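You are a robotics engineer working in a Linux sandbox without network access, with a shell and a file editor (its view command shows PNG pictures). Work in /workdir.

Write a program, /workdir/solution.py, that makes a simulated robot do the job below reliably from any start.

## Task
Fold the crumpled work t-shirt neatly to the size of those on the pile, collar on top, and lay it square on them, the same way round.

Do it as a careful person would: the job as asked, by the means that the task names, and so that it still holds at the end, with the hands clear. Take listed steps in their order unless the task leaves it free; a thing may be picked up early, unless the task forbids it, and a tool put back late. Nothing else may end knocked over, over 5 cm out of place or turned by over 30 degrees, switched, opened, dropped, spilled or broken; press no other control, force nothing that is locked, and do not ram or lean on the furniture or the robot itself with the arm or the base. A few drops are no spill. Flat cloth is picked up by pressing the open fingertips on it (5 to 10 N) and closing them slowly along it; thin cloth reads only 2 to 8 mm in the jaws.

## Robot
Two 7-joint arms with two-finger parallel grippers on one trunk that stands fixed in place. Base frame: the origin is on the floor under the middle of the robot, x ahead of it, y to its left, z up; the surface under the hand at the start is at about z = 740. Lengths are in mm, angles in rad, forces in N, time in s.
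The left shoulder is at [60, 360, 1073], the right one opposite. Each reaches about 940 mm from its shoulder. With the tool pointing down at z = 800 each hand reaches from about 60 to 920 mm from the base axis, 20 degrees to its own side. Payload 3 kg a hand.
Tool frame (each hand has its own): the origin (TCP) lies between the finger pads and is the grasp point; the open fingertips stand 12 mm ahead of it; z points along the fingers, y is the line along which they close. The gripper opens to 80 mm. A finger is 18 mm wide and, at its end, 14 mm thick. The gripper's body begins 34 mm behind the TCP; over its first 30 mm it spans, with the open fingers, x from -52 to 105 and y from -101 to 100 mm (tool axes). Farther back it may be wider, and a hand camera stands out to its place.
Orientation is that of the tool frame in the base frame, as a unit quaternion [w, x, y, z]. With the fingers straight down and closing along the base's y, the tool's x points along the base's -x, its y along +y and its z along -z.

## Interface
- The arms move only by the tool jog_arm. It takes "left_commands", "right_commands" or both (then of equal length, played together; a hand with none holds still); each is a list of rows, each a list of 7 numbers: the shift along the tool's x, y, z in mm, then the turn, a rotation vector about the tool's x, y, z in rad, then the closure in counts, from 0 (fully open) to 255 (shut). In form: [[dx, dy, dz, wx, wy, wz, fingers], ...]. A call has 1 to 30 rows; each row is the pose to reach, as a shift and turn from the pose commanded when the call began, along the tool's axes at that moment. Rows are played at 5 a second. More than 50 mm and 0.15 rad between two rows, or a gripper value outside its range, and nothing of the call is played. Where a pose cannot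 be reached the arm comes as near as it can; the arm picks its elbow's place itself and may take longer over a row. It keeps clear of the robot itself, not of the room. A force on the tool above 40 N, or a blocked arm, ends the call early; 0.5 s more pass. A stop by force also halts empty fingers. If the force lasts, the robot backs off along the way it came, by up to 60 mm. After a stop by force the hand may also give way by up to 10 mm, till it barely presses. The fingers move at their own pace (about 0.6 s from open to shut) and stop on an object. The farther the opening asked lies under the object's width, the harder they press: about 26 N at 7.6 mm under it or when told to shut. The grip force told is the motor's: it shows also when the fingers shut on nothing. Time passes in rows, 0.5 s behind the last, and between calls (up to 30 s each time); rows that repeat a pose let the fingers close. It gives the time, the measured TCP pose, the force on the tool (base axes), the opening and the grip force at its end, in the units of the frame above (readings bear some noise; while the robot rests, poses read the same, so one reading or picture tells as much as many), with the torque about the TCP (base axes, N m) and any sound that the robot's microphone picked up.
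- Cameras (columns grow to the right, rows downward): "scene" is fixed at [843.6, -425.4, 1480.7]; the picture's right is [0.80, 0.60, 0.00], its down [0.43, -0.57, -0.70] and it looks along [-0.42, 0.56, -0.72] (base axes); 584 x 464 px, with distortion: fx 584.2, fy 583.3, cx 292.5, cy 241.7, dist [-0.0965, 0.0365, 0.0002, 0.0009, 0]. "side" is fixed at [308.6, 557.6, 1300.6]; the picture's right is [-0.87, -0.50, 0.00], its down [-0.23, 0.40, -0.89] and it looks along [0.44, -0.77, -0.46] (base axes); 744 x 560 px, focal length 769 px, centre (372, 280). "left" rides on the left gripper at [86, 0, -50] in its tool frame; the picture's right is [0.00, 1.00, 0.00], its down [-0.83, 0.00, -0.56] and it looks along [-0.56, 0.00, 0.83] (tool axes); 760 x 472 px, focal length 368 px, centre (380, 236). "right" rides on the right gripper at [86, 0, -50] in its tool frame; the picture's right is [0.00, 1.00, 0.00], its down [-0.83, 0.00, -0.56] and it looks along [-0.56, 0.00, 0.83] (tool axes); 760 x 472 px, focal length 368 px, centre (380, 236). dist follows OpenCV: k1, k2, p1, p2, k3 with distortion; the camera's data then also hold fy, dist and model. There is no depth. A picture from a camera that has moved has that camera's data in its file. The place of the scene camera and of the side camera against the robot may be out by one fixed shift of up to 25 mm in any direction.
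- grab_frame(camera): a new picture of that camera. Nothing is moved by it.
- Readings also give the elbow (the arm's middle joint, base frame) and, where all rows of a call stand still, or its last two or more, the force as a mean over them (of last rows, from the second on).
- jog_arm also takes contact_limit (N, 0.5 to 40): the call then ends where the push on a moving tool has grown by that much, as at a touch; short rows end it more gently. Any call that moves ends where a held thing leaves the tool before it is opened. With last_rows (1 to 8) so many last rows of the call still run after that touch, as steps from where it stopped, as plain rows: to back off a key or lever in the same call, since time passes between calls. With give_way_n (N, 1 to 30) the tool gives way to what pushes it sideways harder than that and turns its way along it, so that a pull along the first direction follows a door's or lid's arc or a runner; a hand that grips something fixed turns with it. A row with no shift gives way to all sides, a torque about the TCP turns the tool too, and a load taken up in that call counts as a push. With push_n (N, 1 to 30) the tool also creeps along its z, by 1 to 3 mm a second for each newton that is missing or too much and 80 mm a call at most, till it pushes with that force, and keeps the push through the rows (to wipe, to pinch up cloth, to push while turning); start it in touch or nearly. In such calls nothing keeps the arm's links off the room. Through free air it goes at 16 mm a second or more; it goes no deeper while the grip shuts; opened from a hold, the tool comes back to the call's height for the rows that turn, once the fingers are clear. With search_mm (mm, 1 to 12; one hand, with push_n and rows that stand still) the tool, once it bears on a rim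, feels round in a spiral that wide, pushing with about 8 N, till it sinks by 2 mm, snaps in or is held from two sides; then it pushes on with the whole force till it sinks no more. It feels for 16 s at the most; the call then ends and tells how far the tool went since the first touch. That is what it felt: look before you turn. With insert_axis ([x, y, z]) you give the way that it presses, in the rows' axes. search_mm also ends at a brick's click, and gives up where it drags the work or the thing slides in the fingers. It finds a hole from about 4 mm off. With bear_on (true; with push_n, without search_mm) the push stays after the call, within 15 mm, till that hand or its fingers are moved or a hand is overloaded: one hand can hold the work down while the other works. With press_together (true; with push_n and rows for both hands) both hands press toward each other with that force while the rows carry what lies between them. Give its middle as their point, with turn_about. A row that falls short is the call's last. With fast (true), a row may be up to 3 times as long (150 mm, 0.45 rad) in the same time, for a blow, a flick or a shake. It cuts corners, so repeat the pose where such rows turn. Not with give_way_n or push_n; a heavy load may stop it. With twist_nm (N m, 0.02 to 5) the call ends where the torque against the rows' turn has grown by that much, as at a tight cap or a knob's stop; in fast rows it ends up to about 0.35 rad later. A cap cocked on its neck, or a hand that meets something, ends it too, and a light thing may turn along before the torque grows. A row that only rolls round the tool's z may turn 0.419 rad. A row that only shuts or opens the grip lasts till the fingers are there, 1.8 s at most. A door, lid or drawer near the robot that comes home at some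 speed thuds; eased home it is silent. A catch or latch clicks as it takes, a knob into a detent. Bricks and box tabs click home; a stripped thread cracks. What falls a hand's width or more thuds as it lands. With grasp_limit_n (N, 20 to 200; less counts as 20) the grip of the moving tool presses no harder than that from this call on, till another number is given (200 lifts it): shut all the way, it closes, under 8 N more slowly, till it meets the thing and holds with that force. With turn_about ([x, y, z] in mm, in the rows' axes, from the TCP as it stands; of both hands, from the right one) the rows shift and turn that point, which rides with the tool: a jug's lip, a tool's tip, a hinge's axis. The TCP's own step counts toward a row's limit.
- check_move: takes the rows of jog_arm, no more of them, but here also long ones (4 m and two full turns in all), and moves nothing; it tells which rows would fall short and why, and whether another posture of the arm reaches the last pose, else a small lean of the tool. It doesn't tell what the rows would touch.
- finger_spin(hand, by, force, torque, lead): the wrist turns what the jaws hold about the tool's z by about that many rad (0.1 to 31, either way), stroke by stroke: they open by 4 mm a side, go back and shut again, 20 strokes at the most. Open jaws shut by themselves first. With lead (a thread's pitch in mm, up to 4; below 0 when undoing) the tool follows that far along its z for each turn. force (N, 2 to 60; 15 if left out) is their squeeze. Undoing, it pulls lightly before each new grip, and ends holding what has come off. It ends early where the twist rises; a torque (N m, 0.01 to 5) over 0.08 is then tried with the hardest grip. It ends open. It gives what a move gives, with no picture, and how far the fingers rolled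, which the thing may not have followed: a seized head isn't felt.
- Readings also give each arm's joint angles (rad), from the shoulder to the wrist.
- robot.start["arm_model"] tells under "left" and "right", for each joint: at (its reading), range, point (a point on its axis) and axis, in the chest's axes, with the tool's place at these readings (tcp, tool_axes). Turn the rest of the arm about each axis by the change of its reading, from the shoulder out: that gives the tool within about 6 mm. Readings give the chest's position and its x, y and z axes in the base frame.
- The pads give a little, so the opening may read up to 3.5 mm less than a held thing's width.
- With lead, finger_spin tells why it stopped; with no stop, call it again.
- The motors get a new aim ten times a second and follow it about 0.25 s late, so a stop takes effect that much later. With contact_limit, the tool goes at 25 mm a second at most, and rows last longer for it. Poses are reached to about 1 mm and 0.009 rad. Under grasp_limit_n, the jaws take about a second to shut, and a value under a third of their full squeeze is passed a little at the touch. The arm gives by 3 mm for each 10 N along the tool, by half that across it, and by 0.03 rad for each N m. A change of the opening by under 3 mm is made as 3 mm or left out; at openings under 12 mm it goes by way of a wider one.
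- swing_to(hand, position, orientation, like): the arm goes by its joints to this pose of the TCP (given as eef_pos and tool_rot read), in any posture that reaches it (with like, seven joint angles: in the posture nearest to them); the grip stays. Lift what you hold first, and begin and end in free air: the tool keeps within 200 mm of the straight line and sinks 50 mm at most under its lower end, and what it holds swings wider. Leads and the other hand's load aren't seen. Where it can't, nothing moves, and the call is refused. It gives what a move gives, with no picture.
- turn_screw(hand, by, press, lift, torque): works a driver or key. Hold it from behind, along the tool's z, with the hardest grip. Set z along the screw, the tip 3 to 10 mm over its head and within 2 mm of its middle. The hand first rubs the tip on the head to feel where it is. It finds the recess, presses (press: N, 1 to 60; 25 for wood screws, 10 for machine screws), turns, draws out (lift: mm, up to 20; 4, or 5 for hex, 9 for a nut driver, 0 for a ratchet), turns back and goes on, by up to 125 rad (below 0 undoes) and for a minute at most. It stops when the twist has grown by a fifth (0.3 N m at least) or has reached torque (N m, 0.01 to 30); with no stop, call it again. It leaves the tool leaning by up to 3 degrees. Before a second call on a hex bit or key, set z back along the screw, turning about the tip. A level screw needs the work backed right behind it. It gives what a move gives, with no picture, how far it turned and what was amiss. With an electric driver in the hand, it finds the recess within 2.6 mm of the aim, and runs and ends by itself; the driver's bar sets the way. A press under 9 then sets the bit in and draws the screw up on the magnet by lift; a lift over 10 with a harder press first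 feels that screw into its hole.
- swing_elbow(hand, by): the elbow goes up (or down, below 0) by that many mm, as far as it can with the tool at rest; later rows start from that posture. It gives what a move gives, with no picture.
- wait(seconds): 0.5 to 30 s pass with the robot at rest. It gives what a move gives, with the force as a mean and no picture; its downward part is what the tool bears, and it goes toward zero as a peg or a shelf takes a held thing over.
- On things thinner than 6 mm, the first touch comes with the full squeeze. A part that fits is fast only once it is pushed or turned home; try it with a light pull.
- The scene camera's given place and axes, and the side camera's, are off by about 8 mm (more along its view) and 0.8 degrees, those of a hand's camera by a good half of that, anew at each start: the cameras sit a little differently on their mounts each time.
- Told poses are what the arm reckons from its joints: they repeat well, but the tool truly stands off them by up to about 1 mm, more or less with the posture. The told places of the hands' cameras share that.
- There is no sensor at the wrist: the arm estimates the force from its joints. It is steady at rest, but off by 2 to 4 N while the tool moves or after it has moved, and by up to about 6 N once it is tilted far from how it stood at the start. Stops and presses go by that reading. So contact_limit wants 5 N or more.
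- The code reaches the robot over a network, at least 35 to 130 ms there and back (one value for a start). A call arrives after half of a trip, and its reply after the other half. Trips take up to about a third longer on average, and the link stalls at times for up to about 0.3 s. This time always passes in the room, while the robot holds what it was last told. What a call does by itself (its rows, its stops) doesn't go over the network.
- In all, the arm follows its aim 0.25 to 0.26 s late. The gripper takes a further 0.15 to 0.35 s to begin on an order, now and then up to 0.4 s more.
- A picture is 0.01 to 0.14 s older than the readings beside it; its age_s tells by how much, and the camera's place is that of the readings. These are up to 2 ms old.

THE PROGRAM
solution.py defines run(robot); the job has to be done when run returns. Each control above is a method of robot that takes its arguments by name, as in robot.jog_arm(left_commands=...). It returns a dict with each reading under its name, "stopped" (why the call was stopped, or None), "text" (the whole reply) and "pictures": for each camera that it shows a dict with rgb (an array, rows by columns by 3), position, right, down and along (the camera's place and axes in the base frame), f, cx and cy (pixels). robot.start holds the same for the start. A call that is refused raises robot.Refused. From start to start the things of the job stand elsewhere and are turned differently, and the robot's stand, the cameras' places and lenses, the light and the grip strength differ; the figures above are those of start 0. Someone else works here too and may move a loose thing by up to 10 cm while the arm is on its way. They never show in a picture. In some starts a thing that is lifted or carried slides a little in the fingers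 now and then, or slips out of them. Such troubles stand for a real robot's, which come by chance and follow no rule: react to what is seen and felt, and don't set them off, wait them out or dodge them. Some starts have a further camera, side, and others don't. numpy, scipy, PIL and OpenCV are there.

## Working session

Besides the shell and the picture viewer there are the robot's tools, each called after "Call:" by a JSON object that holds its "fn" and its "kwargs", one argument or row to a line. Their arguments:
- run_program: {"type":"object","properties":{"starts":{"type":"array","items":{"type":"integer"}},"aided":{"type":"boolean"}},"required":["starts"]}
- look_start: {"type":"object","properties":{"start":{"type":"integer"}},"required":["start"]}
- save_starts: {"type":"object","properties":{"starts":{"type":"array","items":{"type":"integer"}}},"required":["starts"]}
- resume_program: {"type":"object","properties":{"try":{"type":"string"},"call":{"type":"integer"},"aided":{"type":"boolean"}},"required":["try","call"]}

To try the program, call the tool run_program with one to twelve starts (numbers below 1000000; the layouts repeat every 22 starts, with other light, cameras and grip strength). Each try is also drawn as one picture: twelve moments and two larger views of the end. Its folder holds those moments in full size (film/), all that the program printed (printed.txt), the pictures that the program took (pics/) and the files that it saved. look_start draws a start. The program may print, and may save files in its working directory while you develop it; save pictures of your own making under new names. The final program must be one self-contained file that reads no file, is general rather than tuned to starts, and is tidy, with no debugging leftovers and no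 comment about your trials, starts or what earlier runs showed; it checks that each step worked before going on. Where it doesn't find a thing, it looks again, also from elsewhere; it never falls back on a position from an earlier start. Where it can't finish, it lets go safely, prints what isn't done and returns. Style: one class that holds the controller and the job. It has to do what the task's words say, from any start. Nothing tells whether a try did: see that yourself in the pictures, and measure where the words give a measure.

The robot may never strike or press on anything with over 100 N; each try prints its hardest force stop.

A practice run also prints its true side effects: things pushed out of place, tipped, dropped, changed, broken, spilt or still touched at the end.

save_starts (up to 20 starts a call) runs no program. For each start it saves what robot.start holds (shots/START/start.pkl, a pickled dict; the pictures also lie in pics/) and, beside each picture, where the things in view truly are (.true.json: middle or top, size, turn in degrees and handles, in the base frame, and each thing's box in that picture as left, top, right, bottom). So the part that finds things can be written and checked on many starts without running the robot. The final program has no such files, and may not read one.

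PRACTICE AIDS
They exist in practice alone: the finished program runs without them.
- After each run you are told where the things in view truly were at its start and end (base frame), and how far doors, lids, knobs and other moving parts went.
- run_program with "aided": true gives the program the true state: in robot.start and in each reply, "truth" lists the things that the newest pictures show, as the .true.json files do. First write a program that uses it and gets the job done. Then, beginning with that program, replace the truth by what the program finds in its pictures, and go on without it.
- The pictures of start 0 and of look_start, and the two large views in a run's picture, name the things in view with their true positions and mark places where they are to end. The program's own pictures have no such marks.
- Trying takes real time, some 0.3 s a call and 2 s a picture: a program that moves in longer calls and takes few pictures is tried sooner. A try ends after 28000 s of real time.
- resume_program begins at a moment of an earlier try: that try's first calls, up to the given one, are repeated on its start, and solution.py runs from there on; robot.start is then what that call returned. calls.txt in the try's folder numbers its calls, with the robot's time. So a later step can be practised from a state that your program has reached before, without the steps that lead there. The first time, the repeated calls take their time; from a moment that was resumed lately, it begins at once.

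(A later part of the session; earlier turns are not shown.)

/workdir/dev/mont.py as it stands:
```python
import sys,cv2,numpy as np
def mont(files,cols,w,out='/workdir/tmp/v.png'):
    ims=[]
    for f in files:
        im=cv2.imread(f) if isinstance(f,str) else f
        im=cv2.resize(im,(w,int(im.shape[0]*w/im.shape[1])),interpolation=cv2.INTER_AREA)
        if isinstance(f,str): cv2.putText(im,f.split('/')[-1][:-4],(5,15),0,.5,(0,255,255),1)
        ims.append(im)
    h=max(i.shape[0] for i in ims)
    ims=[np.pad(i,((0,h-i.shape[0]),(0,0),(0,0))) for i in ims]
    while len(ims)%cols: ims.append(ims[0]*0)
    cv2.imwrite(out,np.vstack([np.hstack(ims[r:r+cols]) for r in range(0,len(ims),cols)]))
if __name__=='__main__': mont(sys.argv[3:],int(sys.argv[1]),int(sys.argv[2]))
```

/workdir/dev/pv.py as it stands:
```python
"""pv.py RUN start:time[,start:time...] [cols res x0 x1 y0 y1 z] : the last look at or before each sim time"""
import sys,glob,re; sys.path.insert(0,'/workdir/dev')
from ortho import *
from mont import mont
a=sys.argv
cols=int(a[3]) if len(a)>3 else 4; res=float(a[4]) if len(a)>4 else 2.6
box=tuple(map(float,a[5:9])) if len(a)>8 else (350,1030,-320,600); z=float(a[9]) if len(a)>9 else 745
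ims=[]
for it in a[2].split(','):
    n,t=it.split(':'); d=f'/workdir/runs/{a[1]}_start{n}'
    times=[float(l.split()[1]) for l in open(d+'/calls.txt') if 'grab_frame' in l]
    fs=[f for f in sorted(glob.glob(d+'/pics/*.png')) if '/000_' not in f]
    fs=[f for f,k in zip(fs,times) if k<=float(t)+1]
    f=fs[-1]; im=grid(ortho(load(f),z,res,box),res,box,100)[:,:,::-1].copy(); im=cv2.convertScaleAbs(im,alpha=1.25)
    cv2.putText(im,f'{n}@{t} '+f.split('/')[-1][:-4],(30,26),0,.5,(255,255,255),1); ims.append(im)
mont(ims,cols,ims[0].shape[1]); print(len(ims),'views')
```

View /workdir/tmp/v.png

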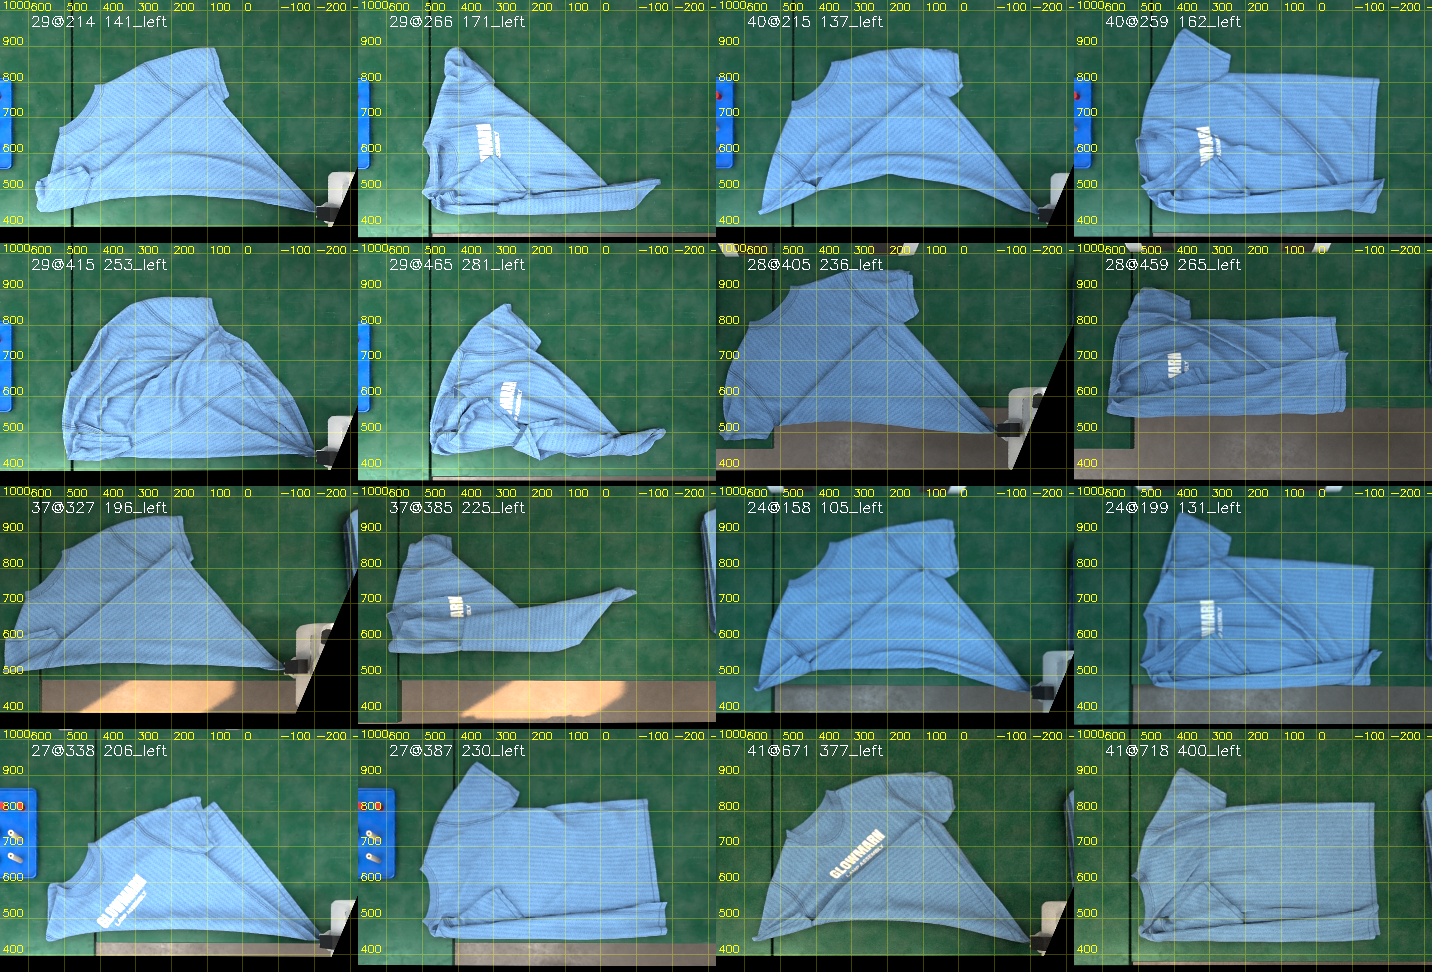

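```bash
cd /workdir; f(){ awk -v a=$2 -v b=$3 '$1>=a && $1<=b' runs/066_start$1/log.txt | grep -v -e '\. pinch' -e 'let_go'| awk '!/\. stretch/ || !(k++%3)' | cut -c1-170; }; f 29 212 267; echo; f 37 325 386; echo; f 37 173 223; echo; f 40 213 260;  ls runs/066_start29/film runs/066_start37/film
```

```text
214   T 14 [[441 -216 759] [792 93 758] [501 570 749] [896 105 741]] neck [724 442 742] open 0.58 top 772 box 
214 neck [1 [[794 409] [676 506]]]
214 shoulder 100 [812 307]
223 missed [left]
238   . lift_by_side l:[640 366 1366] F[2, 2, -1] w2.6 r:[640 -181 1385] F[-1, -1, -1] w2.6 
239   . stretch l:[639 366 1366] F[2, 0, 0] w2.6 r:[639 -181 1385] F[-1, -1, 0] w2.6 
241 pull 567 -0.05
242   . stretch l:[639 406 1366] F[0, 0, 1] w2.6 r:[639 -181 1385] F[-1, -1, 0] w2.6 
244 pull 586 0.05
246   . stretch l:[639 426 1366] F[1, 1, 0] w2.6 r:[639 -181 1385] F[-1, -1, 0] w2.6 
246 pull 606 -0.35
248 pull 626 1.55
250   . lay_by_side l:[940 445 1293] F[1, 0, 1] w2.6 r:[940 -182 1305] F[-3, -2, 0] w2.6 
255   . lay_by_side l:[443 444 772] F[2, -1, 1] w2.6 r:[366 -181 776] F[1, 2, 0] w2.6 
258   . lay_by_side l:[481 444 774] F[-1, -1, 1] w2.6 r:[521 -182 772] F[0, 2, 0] w2.6 
266   T 15 [[517 -172 742] [480 257 773] [887 393 761] [589 313 751]] neck [553 472 740] open 0.44 top 788 box [[887 393 761] [496 492 742] [446 -81 752] [517 -172 742]]
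266 neck [2.15 [[630 494] [496 496]]]
266 marks [555 495] -0.84 [760 451] [900 404] [528 -171] area 157908
266 TROUBLE the shirt does not lie flat

327   T 19 [[513 -103 788] [843 192 746] [571 657 746] [914 217 741]] neck [772 548 742] open 0.59 top 788 box 
327 neck [1.5 [[844 510] [728 614]]]
327 shoulder 100 [869 412]
335 missed [left]
351   . lift_by_side l:[643 466 1366] F[0, -2, 2] w2.3 r:[641 -83 1384] F[-1, -1, 0] w3.0 
352   . stretch l:[642 466 1366] F[0, -2, 2] w2.3 r:[641 -83 1384] F[-1, -1, 0] w3.0 
354 pull 569 0.35
355   . stretch l:[643 506 1367] F[1, -2, 2] w2.5 r:[641 -83 1384] F[0, -1, 1] w3.0 
356 pull 590 0.55
358   . stretch l:[643 526 1366] F[0, -2, 2] w2.6 r:[641 -83 1384] F[0, 0, 2] w3.0 
358 pull 609 0.5
361 pull 628 1.4
364   . lay_by_side l:[940 547 1290] F[0, -2, 3] w2.8 r:[928 -84 1321] F[1, 0, 0] w3.0  right hand out of reach, approached as far as the arm can: row 12 (row 12: the arm
370   . lay_by_side l:[467 542 775] F[0, -2, 0] w3.0 r:[395 -84 775] F[0, 0, 2] w3.0 
375   . lay_by_side l:[654 545 772] F[0, -1, 0] w2.6 r:[727 -81 772] F[0, 2, -1] w3.0 
385   T 20 [[719 -87 757] [581 339 754] [872 452 741] [623 410 745]] neck [584 587 742] open 0.34 top 783 box [[719 -87 757] [859 509 746] [558 590 751] [719 -87 757]]
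385 neck [5.3 None]
385 TROUBLE the collar does not show on the flat shirt

175   T 12 [[511 -120 769] [855 204 757] [516 661 751] [941 144 741]] neck [852 498 742] open 0.59 top 772 box 
175 neck [1.34 [[921 454] [819 570]]]
175 shoulder 40 [905 410]
189   . lift_by_side l:[641 468 1366] F[0, -1, 1] w2.2 r:[642 -84 1384] F[-2, 0, 0] w2.8 
190   . stretch l:[642 468 1366] F[-1, -1, 1] w2.2 r:[642 -84 1384] F[-2, -1, 0] w2.8 
192 pull 572 0
193   . stretch l:[642 508 1366] F[1, -2, 1] w2.2 r:[642 -84 1384] F[-1, -1, 1] w2.8 
194 pull 591 -0.05
196   . stretch l:[641 528 1367] F[0, -1, 2] w2.2 r:[642 -84 1384] F[-1, -1, 1] w2.8 
196 pull 612 -0.2
199 pull 631 0.7
202   . lay_by_side l:[940 549 1288] F[-1, -1, 2] w2.2 r:[928 -85 1322] F[1, -2, -1] w2.8  right hand out of reach, approached as far as the arm can: row 12 (row 12: the 
208   . lay_by_side l:[520 548 776] F[2, 0, 0] w2.2 r:[393 -82 776] F[1, -1, 2] w2.8 
214   . lay_by_side l:[600 549 772] F[-1, 1, 1] w2.2 r:[726 -83 772] F[0, 1, 2] w2.8 
222   T 13 [[723 -87 742] [622 371 762] [898 500 759] [691 365 754]] neck [579 534 744] open 0.39 top 791 box [[916 486 742] [550 561 746] [571 54 752] [723 -87 742]]
222 neck [5.3 None]
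222 TROUBLE the collar does not show on the flat shirt

215   T 13 [[440 -209 772] [790 105 759] [440 559 744] [873 57 741]] neck [786 403 743] open 0.56 top 775 box 
215 neck [1.49 [[858 362] [750 474]]]
215 shoulder 100 [861 261]
228   . lift_by_side l:[641 366 1365] F[0, -4, -2] w2.2 r:[641 -180 1384] F[-1, 0, -2] w2.2 
230   . stretch l:[641 366 1365] F[0, -3, -2] w2.2 r:[641 -180 1384] F[0, 0, -2] w2.2 
232 pull 566 -1
233   . stretch l:[642 406 1365] F[-1, -3, -4] w2.2 r:[641 -180 1384] F[0, 0, -2] w2.2 
234 pull 586 -0.25
236   . stretch l:[641 426 1365] F[1, -3, -2] w2.2 r:[641 -180 1384] F[0, 1, -1] w2.2 
236 pull 606 0
239 pull 626 0.5
242   . lay_by_side l:[940 444 1288] F[1, -2, -4] w2.2 r:[940 -180 1308] F[1, 2, 0] w2.2 
247   . lay_by_side l:[444 441 776] F[1, -2, -2] w2.2 r:[372 -184 774] F[2, 2, 0] w2.2 
250   . lay_by_side l:[484 445 772] F[0, -3, -1] w2.2 r:[523 -181 773] F[1, 0, 1] w2.2 
259   T 14 [[534 -174 746] [808 -156 749] [932 396 746] [583 311 751]] neck [563 500 752] open 0.74 top 777 box 
259 neck [5.3 None]
259 TROUBLE the collar does not show on the flat shirt
runs/066_start29/film:
00_0s.png
01_39s.png
02_63s.png
03_98s.png
04_132s.png
05_184s.png
06_234s.png
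07_329s.png
08_409s.png
09_570s.png
10_669s.png
11_766s.png

runs/066_start37/film:
00_0s.png
01_41s.png
02_70s.png
03_105s.png
04_134s.png
05_190s.png
06_239s.png
07_338s.png
08_417s.png
09_577s.png
10_680s.png
11_760s.png
```

```bash
cd /workdir; python3 dev/pv.py 066 24:239,24:266,24:286,24:336,27:465,27:491,27:508,27:559 4 2.2 380 1000 -260 540 750; cp tmp/v.png tmp/a.png; python3 dev/pv.py 066 24:378,24:429,24:464,27:581,27:635,27:652 3 1.3 440 960 -720 120 790
```

```text
8 views
6 views
```

View /workdir/tmp/a.png

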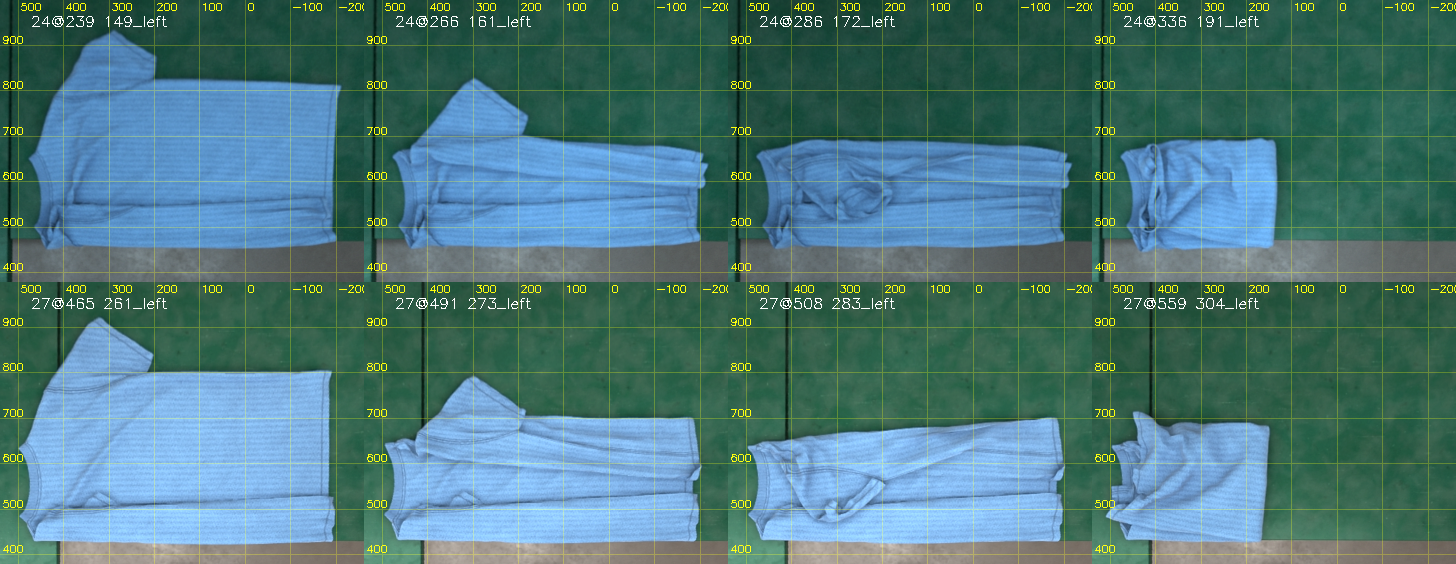

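View /workdir/tmp/v.png

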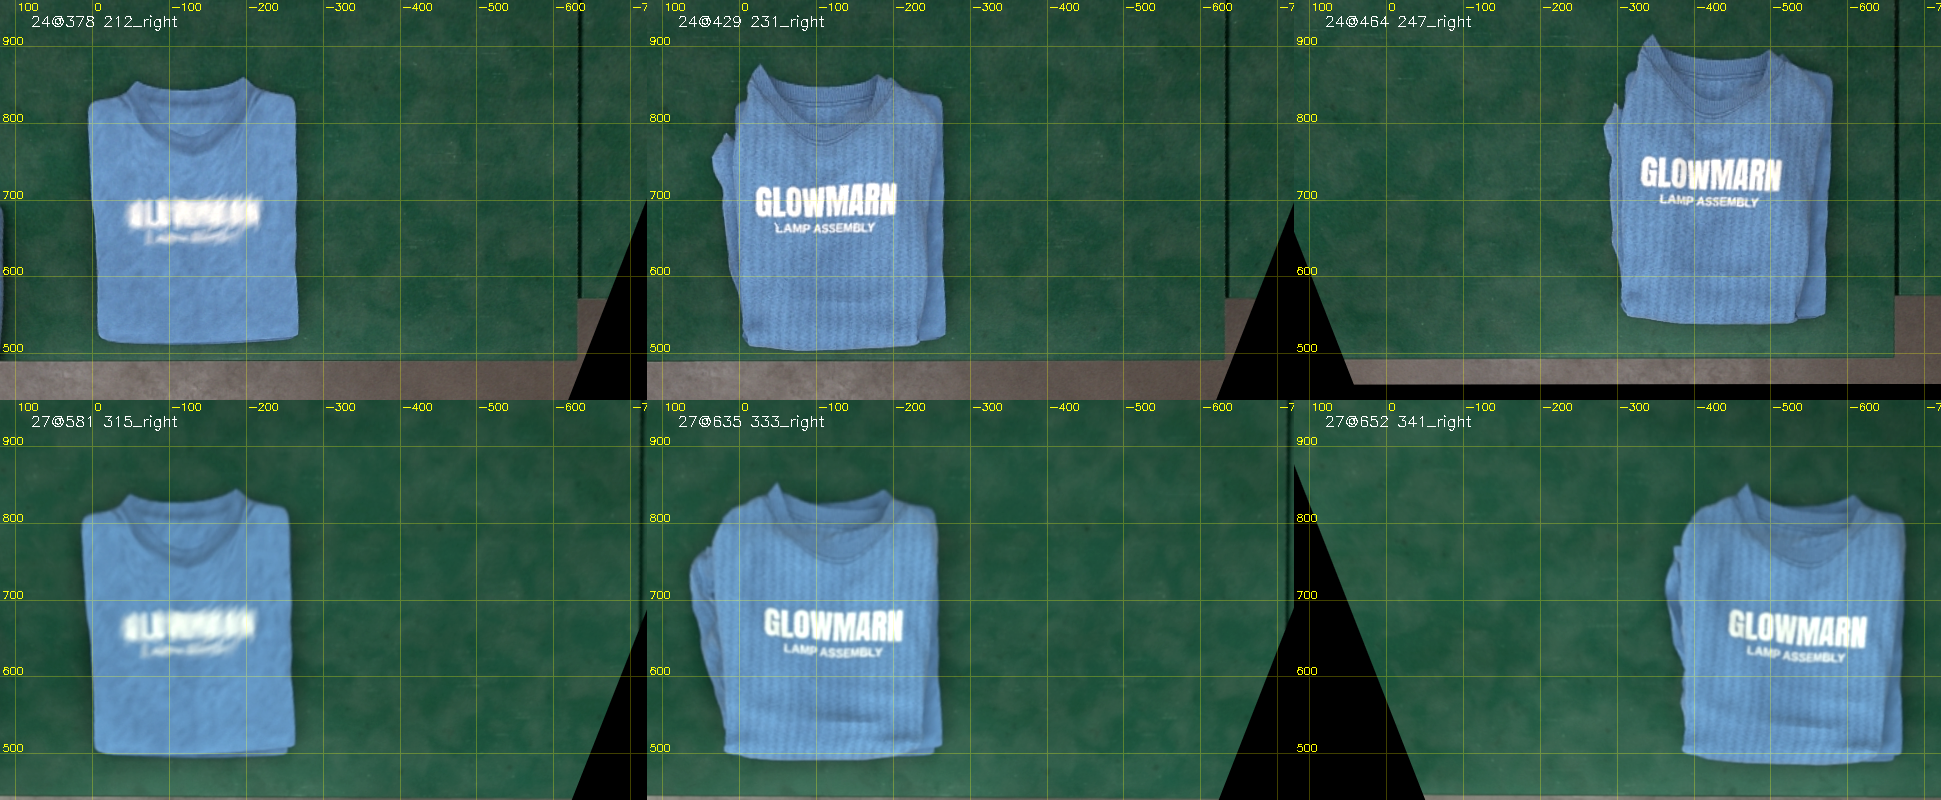

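```bash
cd /workdir; awk '$1>=239 && $1<=336' runs/066_start24/log.txt | cut -c1-200; echo;  awk '$1>=465 && $1<=560' runs/066_start27/log.txt | cut -c1-200; grep grab runs/066_start24/calls.txt | sed -n '13,22p'; grep grab runs/066_start27/calls.txt | sed -n '24,32p'; cat dev/lib.py
```

```text
239   T 14 [[823 -205 742] [577 -178 746] [553 361 748] [911 325 741]] neck [583 451 742] open 0.72 top 788 box 
239 neck [0.49 [[658 480] [508 468]]]
239 marks [583 474] 4.56 [786 431] [943 296] [822 -212] area 259532
239 white 0
239 flat [-119 -121 -123 -123 -119] [293 337 255 251 247] [360 -178] [239 -686]
247   . pinch l:[779 415 760] F[-1, 0, 1] w39.5 r:[806 -196 761] F[1, -1, 2] w40.1 
248   . pinch l:[780 416 756] F[-1, 0, 4] w39.5 r:[807 -196 755] F[-2, 0, 3] w40.1 
256   . pinch l:[780 416 755] F[-1, 0, 8] w2.9 r:[808 -195 755] F[-2, 1, 6] w3.0 
256 far fold 462 725 {left:[780 416] right:[808 -196]} [[694 430 769] [638 -210 769]]
259   . fold_far_side l:[694 428 766] F[-1, -4, 2] w2.5 r:[638 -210 765] F[1, 2, 1] w2.9 
260   . let_go l:[694 429 766] F[0, -2, 2] w34.6 r:[638 -211 765] F[1, 0, -2] w35.0 
261   . let_go l:[694 429 855] F[-1, 0, 0] w34.6 r:[638 -211 855] F[3, 0, 0] w35.0 
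266   T 15 [[643 -208 746] [582 -179 746] [555 358 749] [821 320 750]] neck [586 452 742] open 0.49 top 788 box [[672 -202 745] [663 478 746] [466 440 750] [481 -196 747]]
270   . pinch l:[819 300 760] F[-1, -1, 1] w39.5 r:[400 -540 1150] F[0, -2, -1] w35.0 
271   . pinch l:[819 300 755] F[-4, -1, 6] w39.5 r:[400 -540 1150] F[0, -2, -1] w35.0 
278   . pinch l:[820 300 755] F[0, -2, 7] w2.7 r:[400 -540 1150] F[-1, -2, 0] w35.0 
278 sleeve [838 300] [819 299] [544 286]
281   . fold_sleeve l:[543 286 768] F[1, 0, 0] w2.7 r:[400 -540 1150] F[1, -1, 0] w35.0 
282   . let_go l:[542 286 767] F[0, 0, 0] w34.6 r:[400 -540 1150] F[0, -1, 1] w35.0 
283   . let_go l:[542 286 856] F[-2, -1, 0] w34.6 r:[400 -540 1150] F[0, -1, -1] w35.0 
286   T 16 [[645 -208 747] [582 -179 746] [554 359 749] [545 302 764]] neck [586 452 742] open 0.43 top 795 box [[672 -202 746] [663 478 747] [466 440 750] [481 -196 747]]
286 strip -216 478 [[460 686] [464 700] [462 698] [464 698] [462 694] [466 688]]
292   . pinch l:[658 -183 762] F[-1, -2, 0] w46.5 r:[400 -540 1150] F[1, 0, 0] w35.0 
294   . pinch l:[660 -184 758] F[-1, -1, 4] w45.4 r:[400 -540 1150] F[2, 0, 0] w35.0 
301   . pinch l:[660 -185 758] F[-1, -4, 7] w4.6 r:[400 -540 1150] F[1, 0, 0] w35.0 
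303   . fold_hem l:[648 -117 800] F[0, -1, 2] w2.9 r:[400 -540 1150] F[3, -1, 1] w35.0 
303 swing refused right [497 -174 875] 215 [16.38 11.47]
308   . swing l:[648 -118 800] F[0, -2, 2] w2.9 r:[495 -178 878] F[3, -2, 0] w46.0  right hand out of reach, approached as far as the arm can: row 23 (row 23: the arm would meet the other arm; short b
310   . pinch l:[648 -118 800] F[1, -2, 2] w2.9 r:[497 -174 762] F[2, -1, 2] w46.0 
311   . pinch l:[648 -118 800] F[1, -2, 1] w2.9 r:[499 -173 757] F[-1, -2, 4] w46.0 
318   . pinch l:[648 -118 800] F[0, -1, 1] w2.9 r:[499 -171 757] F[0, 2, 8] w4.4 
318 hem fold {left:[660 -184] right:[500 -172]} 116 [[660 416 790] [500 404 790]]
324   . fold_hem l:[660 416 788] F[0, -2, 1] w2.9 r:[501 403 785] F[0, -1, 0] w4.2 
325   . let_go l:[660 416 788] F[0, -1, 1] w34.8 r:[501 403 785] F[0, -2, -1] w34.0 
326   . let_go l:[660 416 879] F[0, -3, 1] w34.8 r:[500 403 875] F[0, -1, 0] w34.0 
336   T 17 [[646 396 776] [582 404 766] [554 361 745] [545 307 761]] neck [586 452 742] open 0.22 top 812 box [[697 142 748] [664 478 743] [456 434 751] [468 144 765]]
336 package [[578 303] 92 341 246] fill 0.92

465   T 25 [[788 -174 742] [514 -186 747] [522 353 748] [907 356 746]] neck [560 486 742] open 0.76 top 773 box 
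465 neck [1.07 [[634 507] [484 504]]]
465 marks [559 505] 1.09 [760 452] [925 330] [806 -187] area 270132
465 white 0
465 flat [-129 -131 -135 -137 -133] [273 337 247 247 247] [366 -175] [247 -692]
473   . pinch l:[753 436 760] F[-1, -1, 1] w39.6 r:[791 -171 760] F[0, 0, 0] w39.8 
474   . pinch l:[753 437 755] F[-2, 0, 4] w39.7 r:[791 -170 755] F[-2, 0, 5] w39.8 
480   . pinch l:[754 436 755] F[-2, -1, 7] w2.8 r:[792 -169 755] F[-2, 1, 7] w3.6 
480 far fold 428 696 {left:[754 437] right:[792 -171]} [[662 451 769] [596 -185 769]]
484   . fold_far_side l:[661 450 767] F[-1, -4, 2] w2.8 r:[595 -185 765] F[0, 3, 0] w3.8 
486   . let_go l:[662 450 767] F[-2, 0, 0] w34.8 r:[595 -185 765] F[0, 0, 0] w34.8 
486   . let_go l:[661 452 856] F[-1, -1, 0] w34.8 r:[597 -186 854] F[1, -1, 0] w34.8 
491   T 26 [[621 -186 750] [520 -185 747] [524 351 748] [779 328 755]] neck [564 485 742] open 0.55 top 773 box 
495   . pinch l:[777 306 761] F[-2, 0, 0] w39.8 r:[400 -540 1150] F[0, -1, -1] w34.8 
497   . pinch l:[778 306 755] F[-3, -1, 6] w39.8 r:[400 -540 1150] F[0, -1, -1] w34.8 
499   . pinch l:[778 306 755] F[0, -1, 6] w3.0 r:[400 -540 1150] F[0, -1, -1] w34.8 
499 sleeve [796 306] [777 306] [503 320]
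503   . fold_sleeve l:[503 318 767] F[0, 0, 2] w3.0 r:[400 -540 1150] F[0, -1, -1] w34.8 
505   . let_go l:[503 319 767] F[0, 0, 1] w33.8 r:[400 -540 1150] F[0, 0, -1] w34.8 
506   . let_go l:[502 319 856] F[-1, 0, -1] w34.0 r:[400 -540 1150] F[0, 0, -1] w34.8 
508   T 27 [[621 -186 750] [520 -185 747] [524 351 745] [499 331 779]] neck [564 485 742] open 0.48 top 786 box [[703 -178 742] [635 501 760] [432 472 755] [430 -180 745]]
508 strip -196 502 [[432 650] [432 660] [430 670] [426 678] [428 684] [430 694]]
515   . pinch l:[677 -162 762] F[-1, -1, 4] w46.0 r:[400 -540 1150] F[0, -1, -1] w34.8 
516   . pinch l:[677 -162 758] F[-1, 0, 2] w46.0 r:[400 -540 1150] F[0, -1, -1] w34.8 
519   . pinch l:[678 -163 755] F[-2, 2, 7] w0.0 r:[400 -540 1150] F[1, -1, -1] w34.8 
519 missed [left]
521   . pinch l:[678 -163 783] F[0, -2, 0] w45.8 r:[400 -540 1150] F[1, -1, -1] w34.8 
522   . pinch l:[674 -156 762] F[-1, -2, 0] w53.9 r:[400 -540 1150] F[0, -1, -1] w34.8 
523   . pinch l:[675 -156 755] F[-3, 1, 7] w53.8 r:[400 -540 1150] F[0, -2, -2] w34.8 
530   . pinch l:[675 -156 755] F[-2, -1, 7] w2.4 r:[400 -540 1150] F[0, -2, -1] w34.8 
532   . fold_hem l:[661 -90 802] F[-1, 1, 0] w2.3 r:[400 -540 1150] F[1, -1, -2] w34.8 
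537   . pinch l:[662 -90 802] F[-1, 1, 1] w2.3 r:[449 -167 761] F[1, -1, -1] w45.8 
538   . pinch l:[662 -90 802] F[-1, 1, 2] w2.3 r:[450 -166 756] F[0, -2, 2] w45.8 
541   . pinch l:[662 -90 802] F[-2, 2, 1] w2.3 r:[451 -164 757] F[2, 1, 3] w5.0 
541 hem fold {left:[675 -156] right:[452 -164]} 140 [[675 437 790] [452 437 798]]
547   . fold_hem l:[674 437 789] F[0, -1, 0] w2.3 r:[453 436 795] F[0, -1, 1] w4.9 
548   . let_go l:[674 437 789] F[0, 0, 0] w34.3 r:[454 436 795] F[-1, 0, 1] w34.9 
550   . let_go l:[674 436 880] F[0, 2, 2] w34.3 r:[453 436 886] F[-1, -1, 0] w34.9 
559   T 28 [[656 409 774] [536 505 749] [524 351 745] [501 342 761]] neck [564 485 742] open 0.25 top 799 box [[704 449 774] [432 471 756] [427 178 747] [680 161 759]]
559 package [[563 334] 85 344 283] fill 0.87
105 199.2 s grab_frame
119 239.1 s grab_frame
130 265.6 s grab_frame
139 285.9 s grab_frame
154 336.0 s grab_frame
157 341.7 s grab_frame
164 357.0 s grab_frame
173 377.9 s grab_frame
176 383.9 s grab_frame
190 428.9 s grab_frame
207 427.4 s grab_frame
221 465.1 s grab_frame
232 491.2 s grab_frame
241 508.3 s grab_frame
260 559.1 s grab_frame
263 564.5 s grab_frame
270 581.4 s grab_frame
273 587.5 s grab_frame
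287 635.0 s grab_frame
def setup(d):
    d.edge,d.near,d.hem=380.,440.,-200.; d.pile=(np.array([716.,-530.]),3.); d.limit=1e4
def trial(d,h,spot,yaw,lean,opening=40,n=2,push=7,pics=False,lift=25,plain=False):
    c=round(255*(1-opening/80)); d.grip[h]=c; lean=np.array(lean,float)
    p=np.append(spot,BENCH+2)-12*d.fingers(lean)
    d.move(**{h:[(p+[0,0,r],yaw,lean) for r in (50,15,6)]})
    d.set_grips([h],[c]*4,push_n=push); z0=d.position(h)[2]-p[2]
    if pics: d.picture(h)
    t=d.state['clock']
    try: d.set_grips([h],list(np.linspace(c,255,n+1)[1:]),**({} if plain else {'push_n':push}))
    except RuntimeError as e: d.note('stop')
    w=d.width(h); t=d.state['clock']-t
    if pics: d.picture(h)
    d.move(**{h:[(d.shift(h,0,0,lift),)]}); w2=d.width(h)
    if pics: d.picture(h)
    d.move(**{h:[(d.shift(h,0,0,4-lift),)]})
    d.grip[h]=c; d.move(**{h:[(None,)]*3+[(d.shift(h,0,0,50),)]})
    d.note('TRIAL',spot,yaw,lean,'op',opening,'n',n,'push',push,'z',z0,'->',w,w2,'t',t,'plain',plain)
def chk(d,**paths):
    cmd={}
    for h,P in paths.items():
        s,R=d.position(h),d.rotation(h)
        cmd[h+'_commands']=[[*(R.T@(np.array(p,float)-s)).tolist(),*Rotation.from_matrix(R.T@d.tool(y,np.array(l,float))).as_rotvec().tolist(),d.grip[h]] for p,y,l in P]
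    try: return d.robot.check_move(**cmd)['text']
    except d.robot.Refused as e: return 'REFUSED '+str(e)
```

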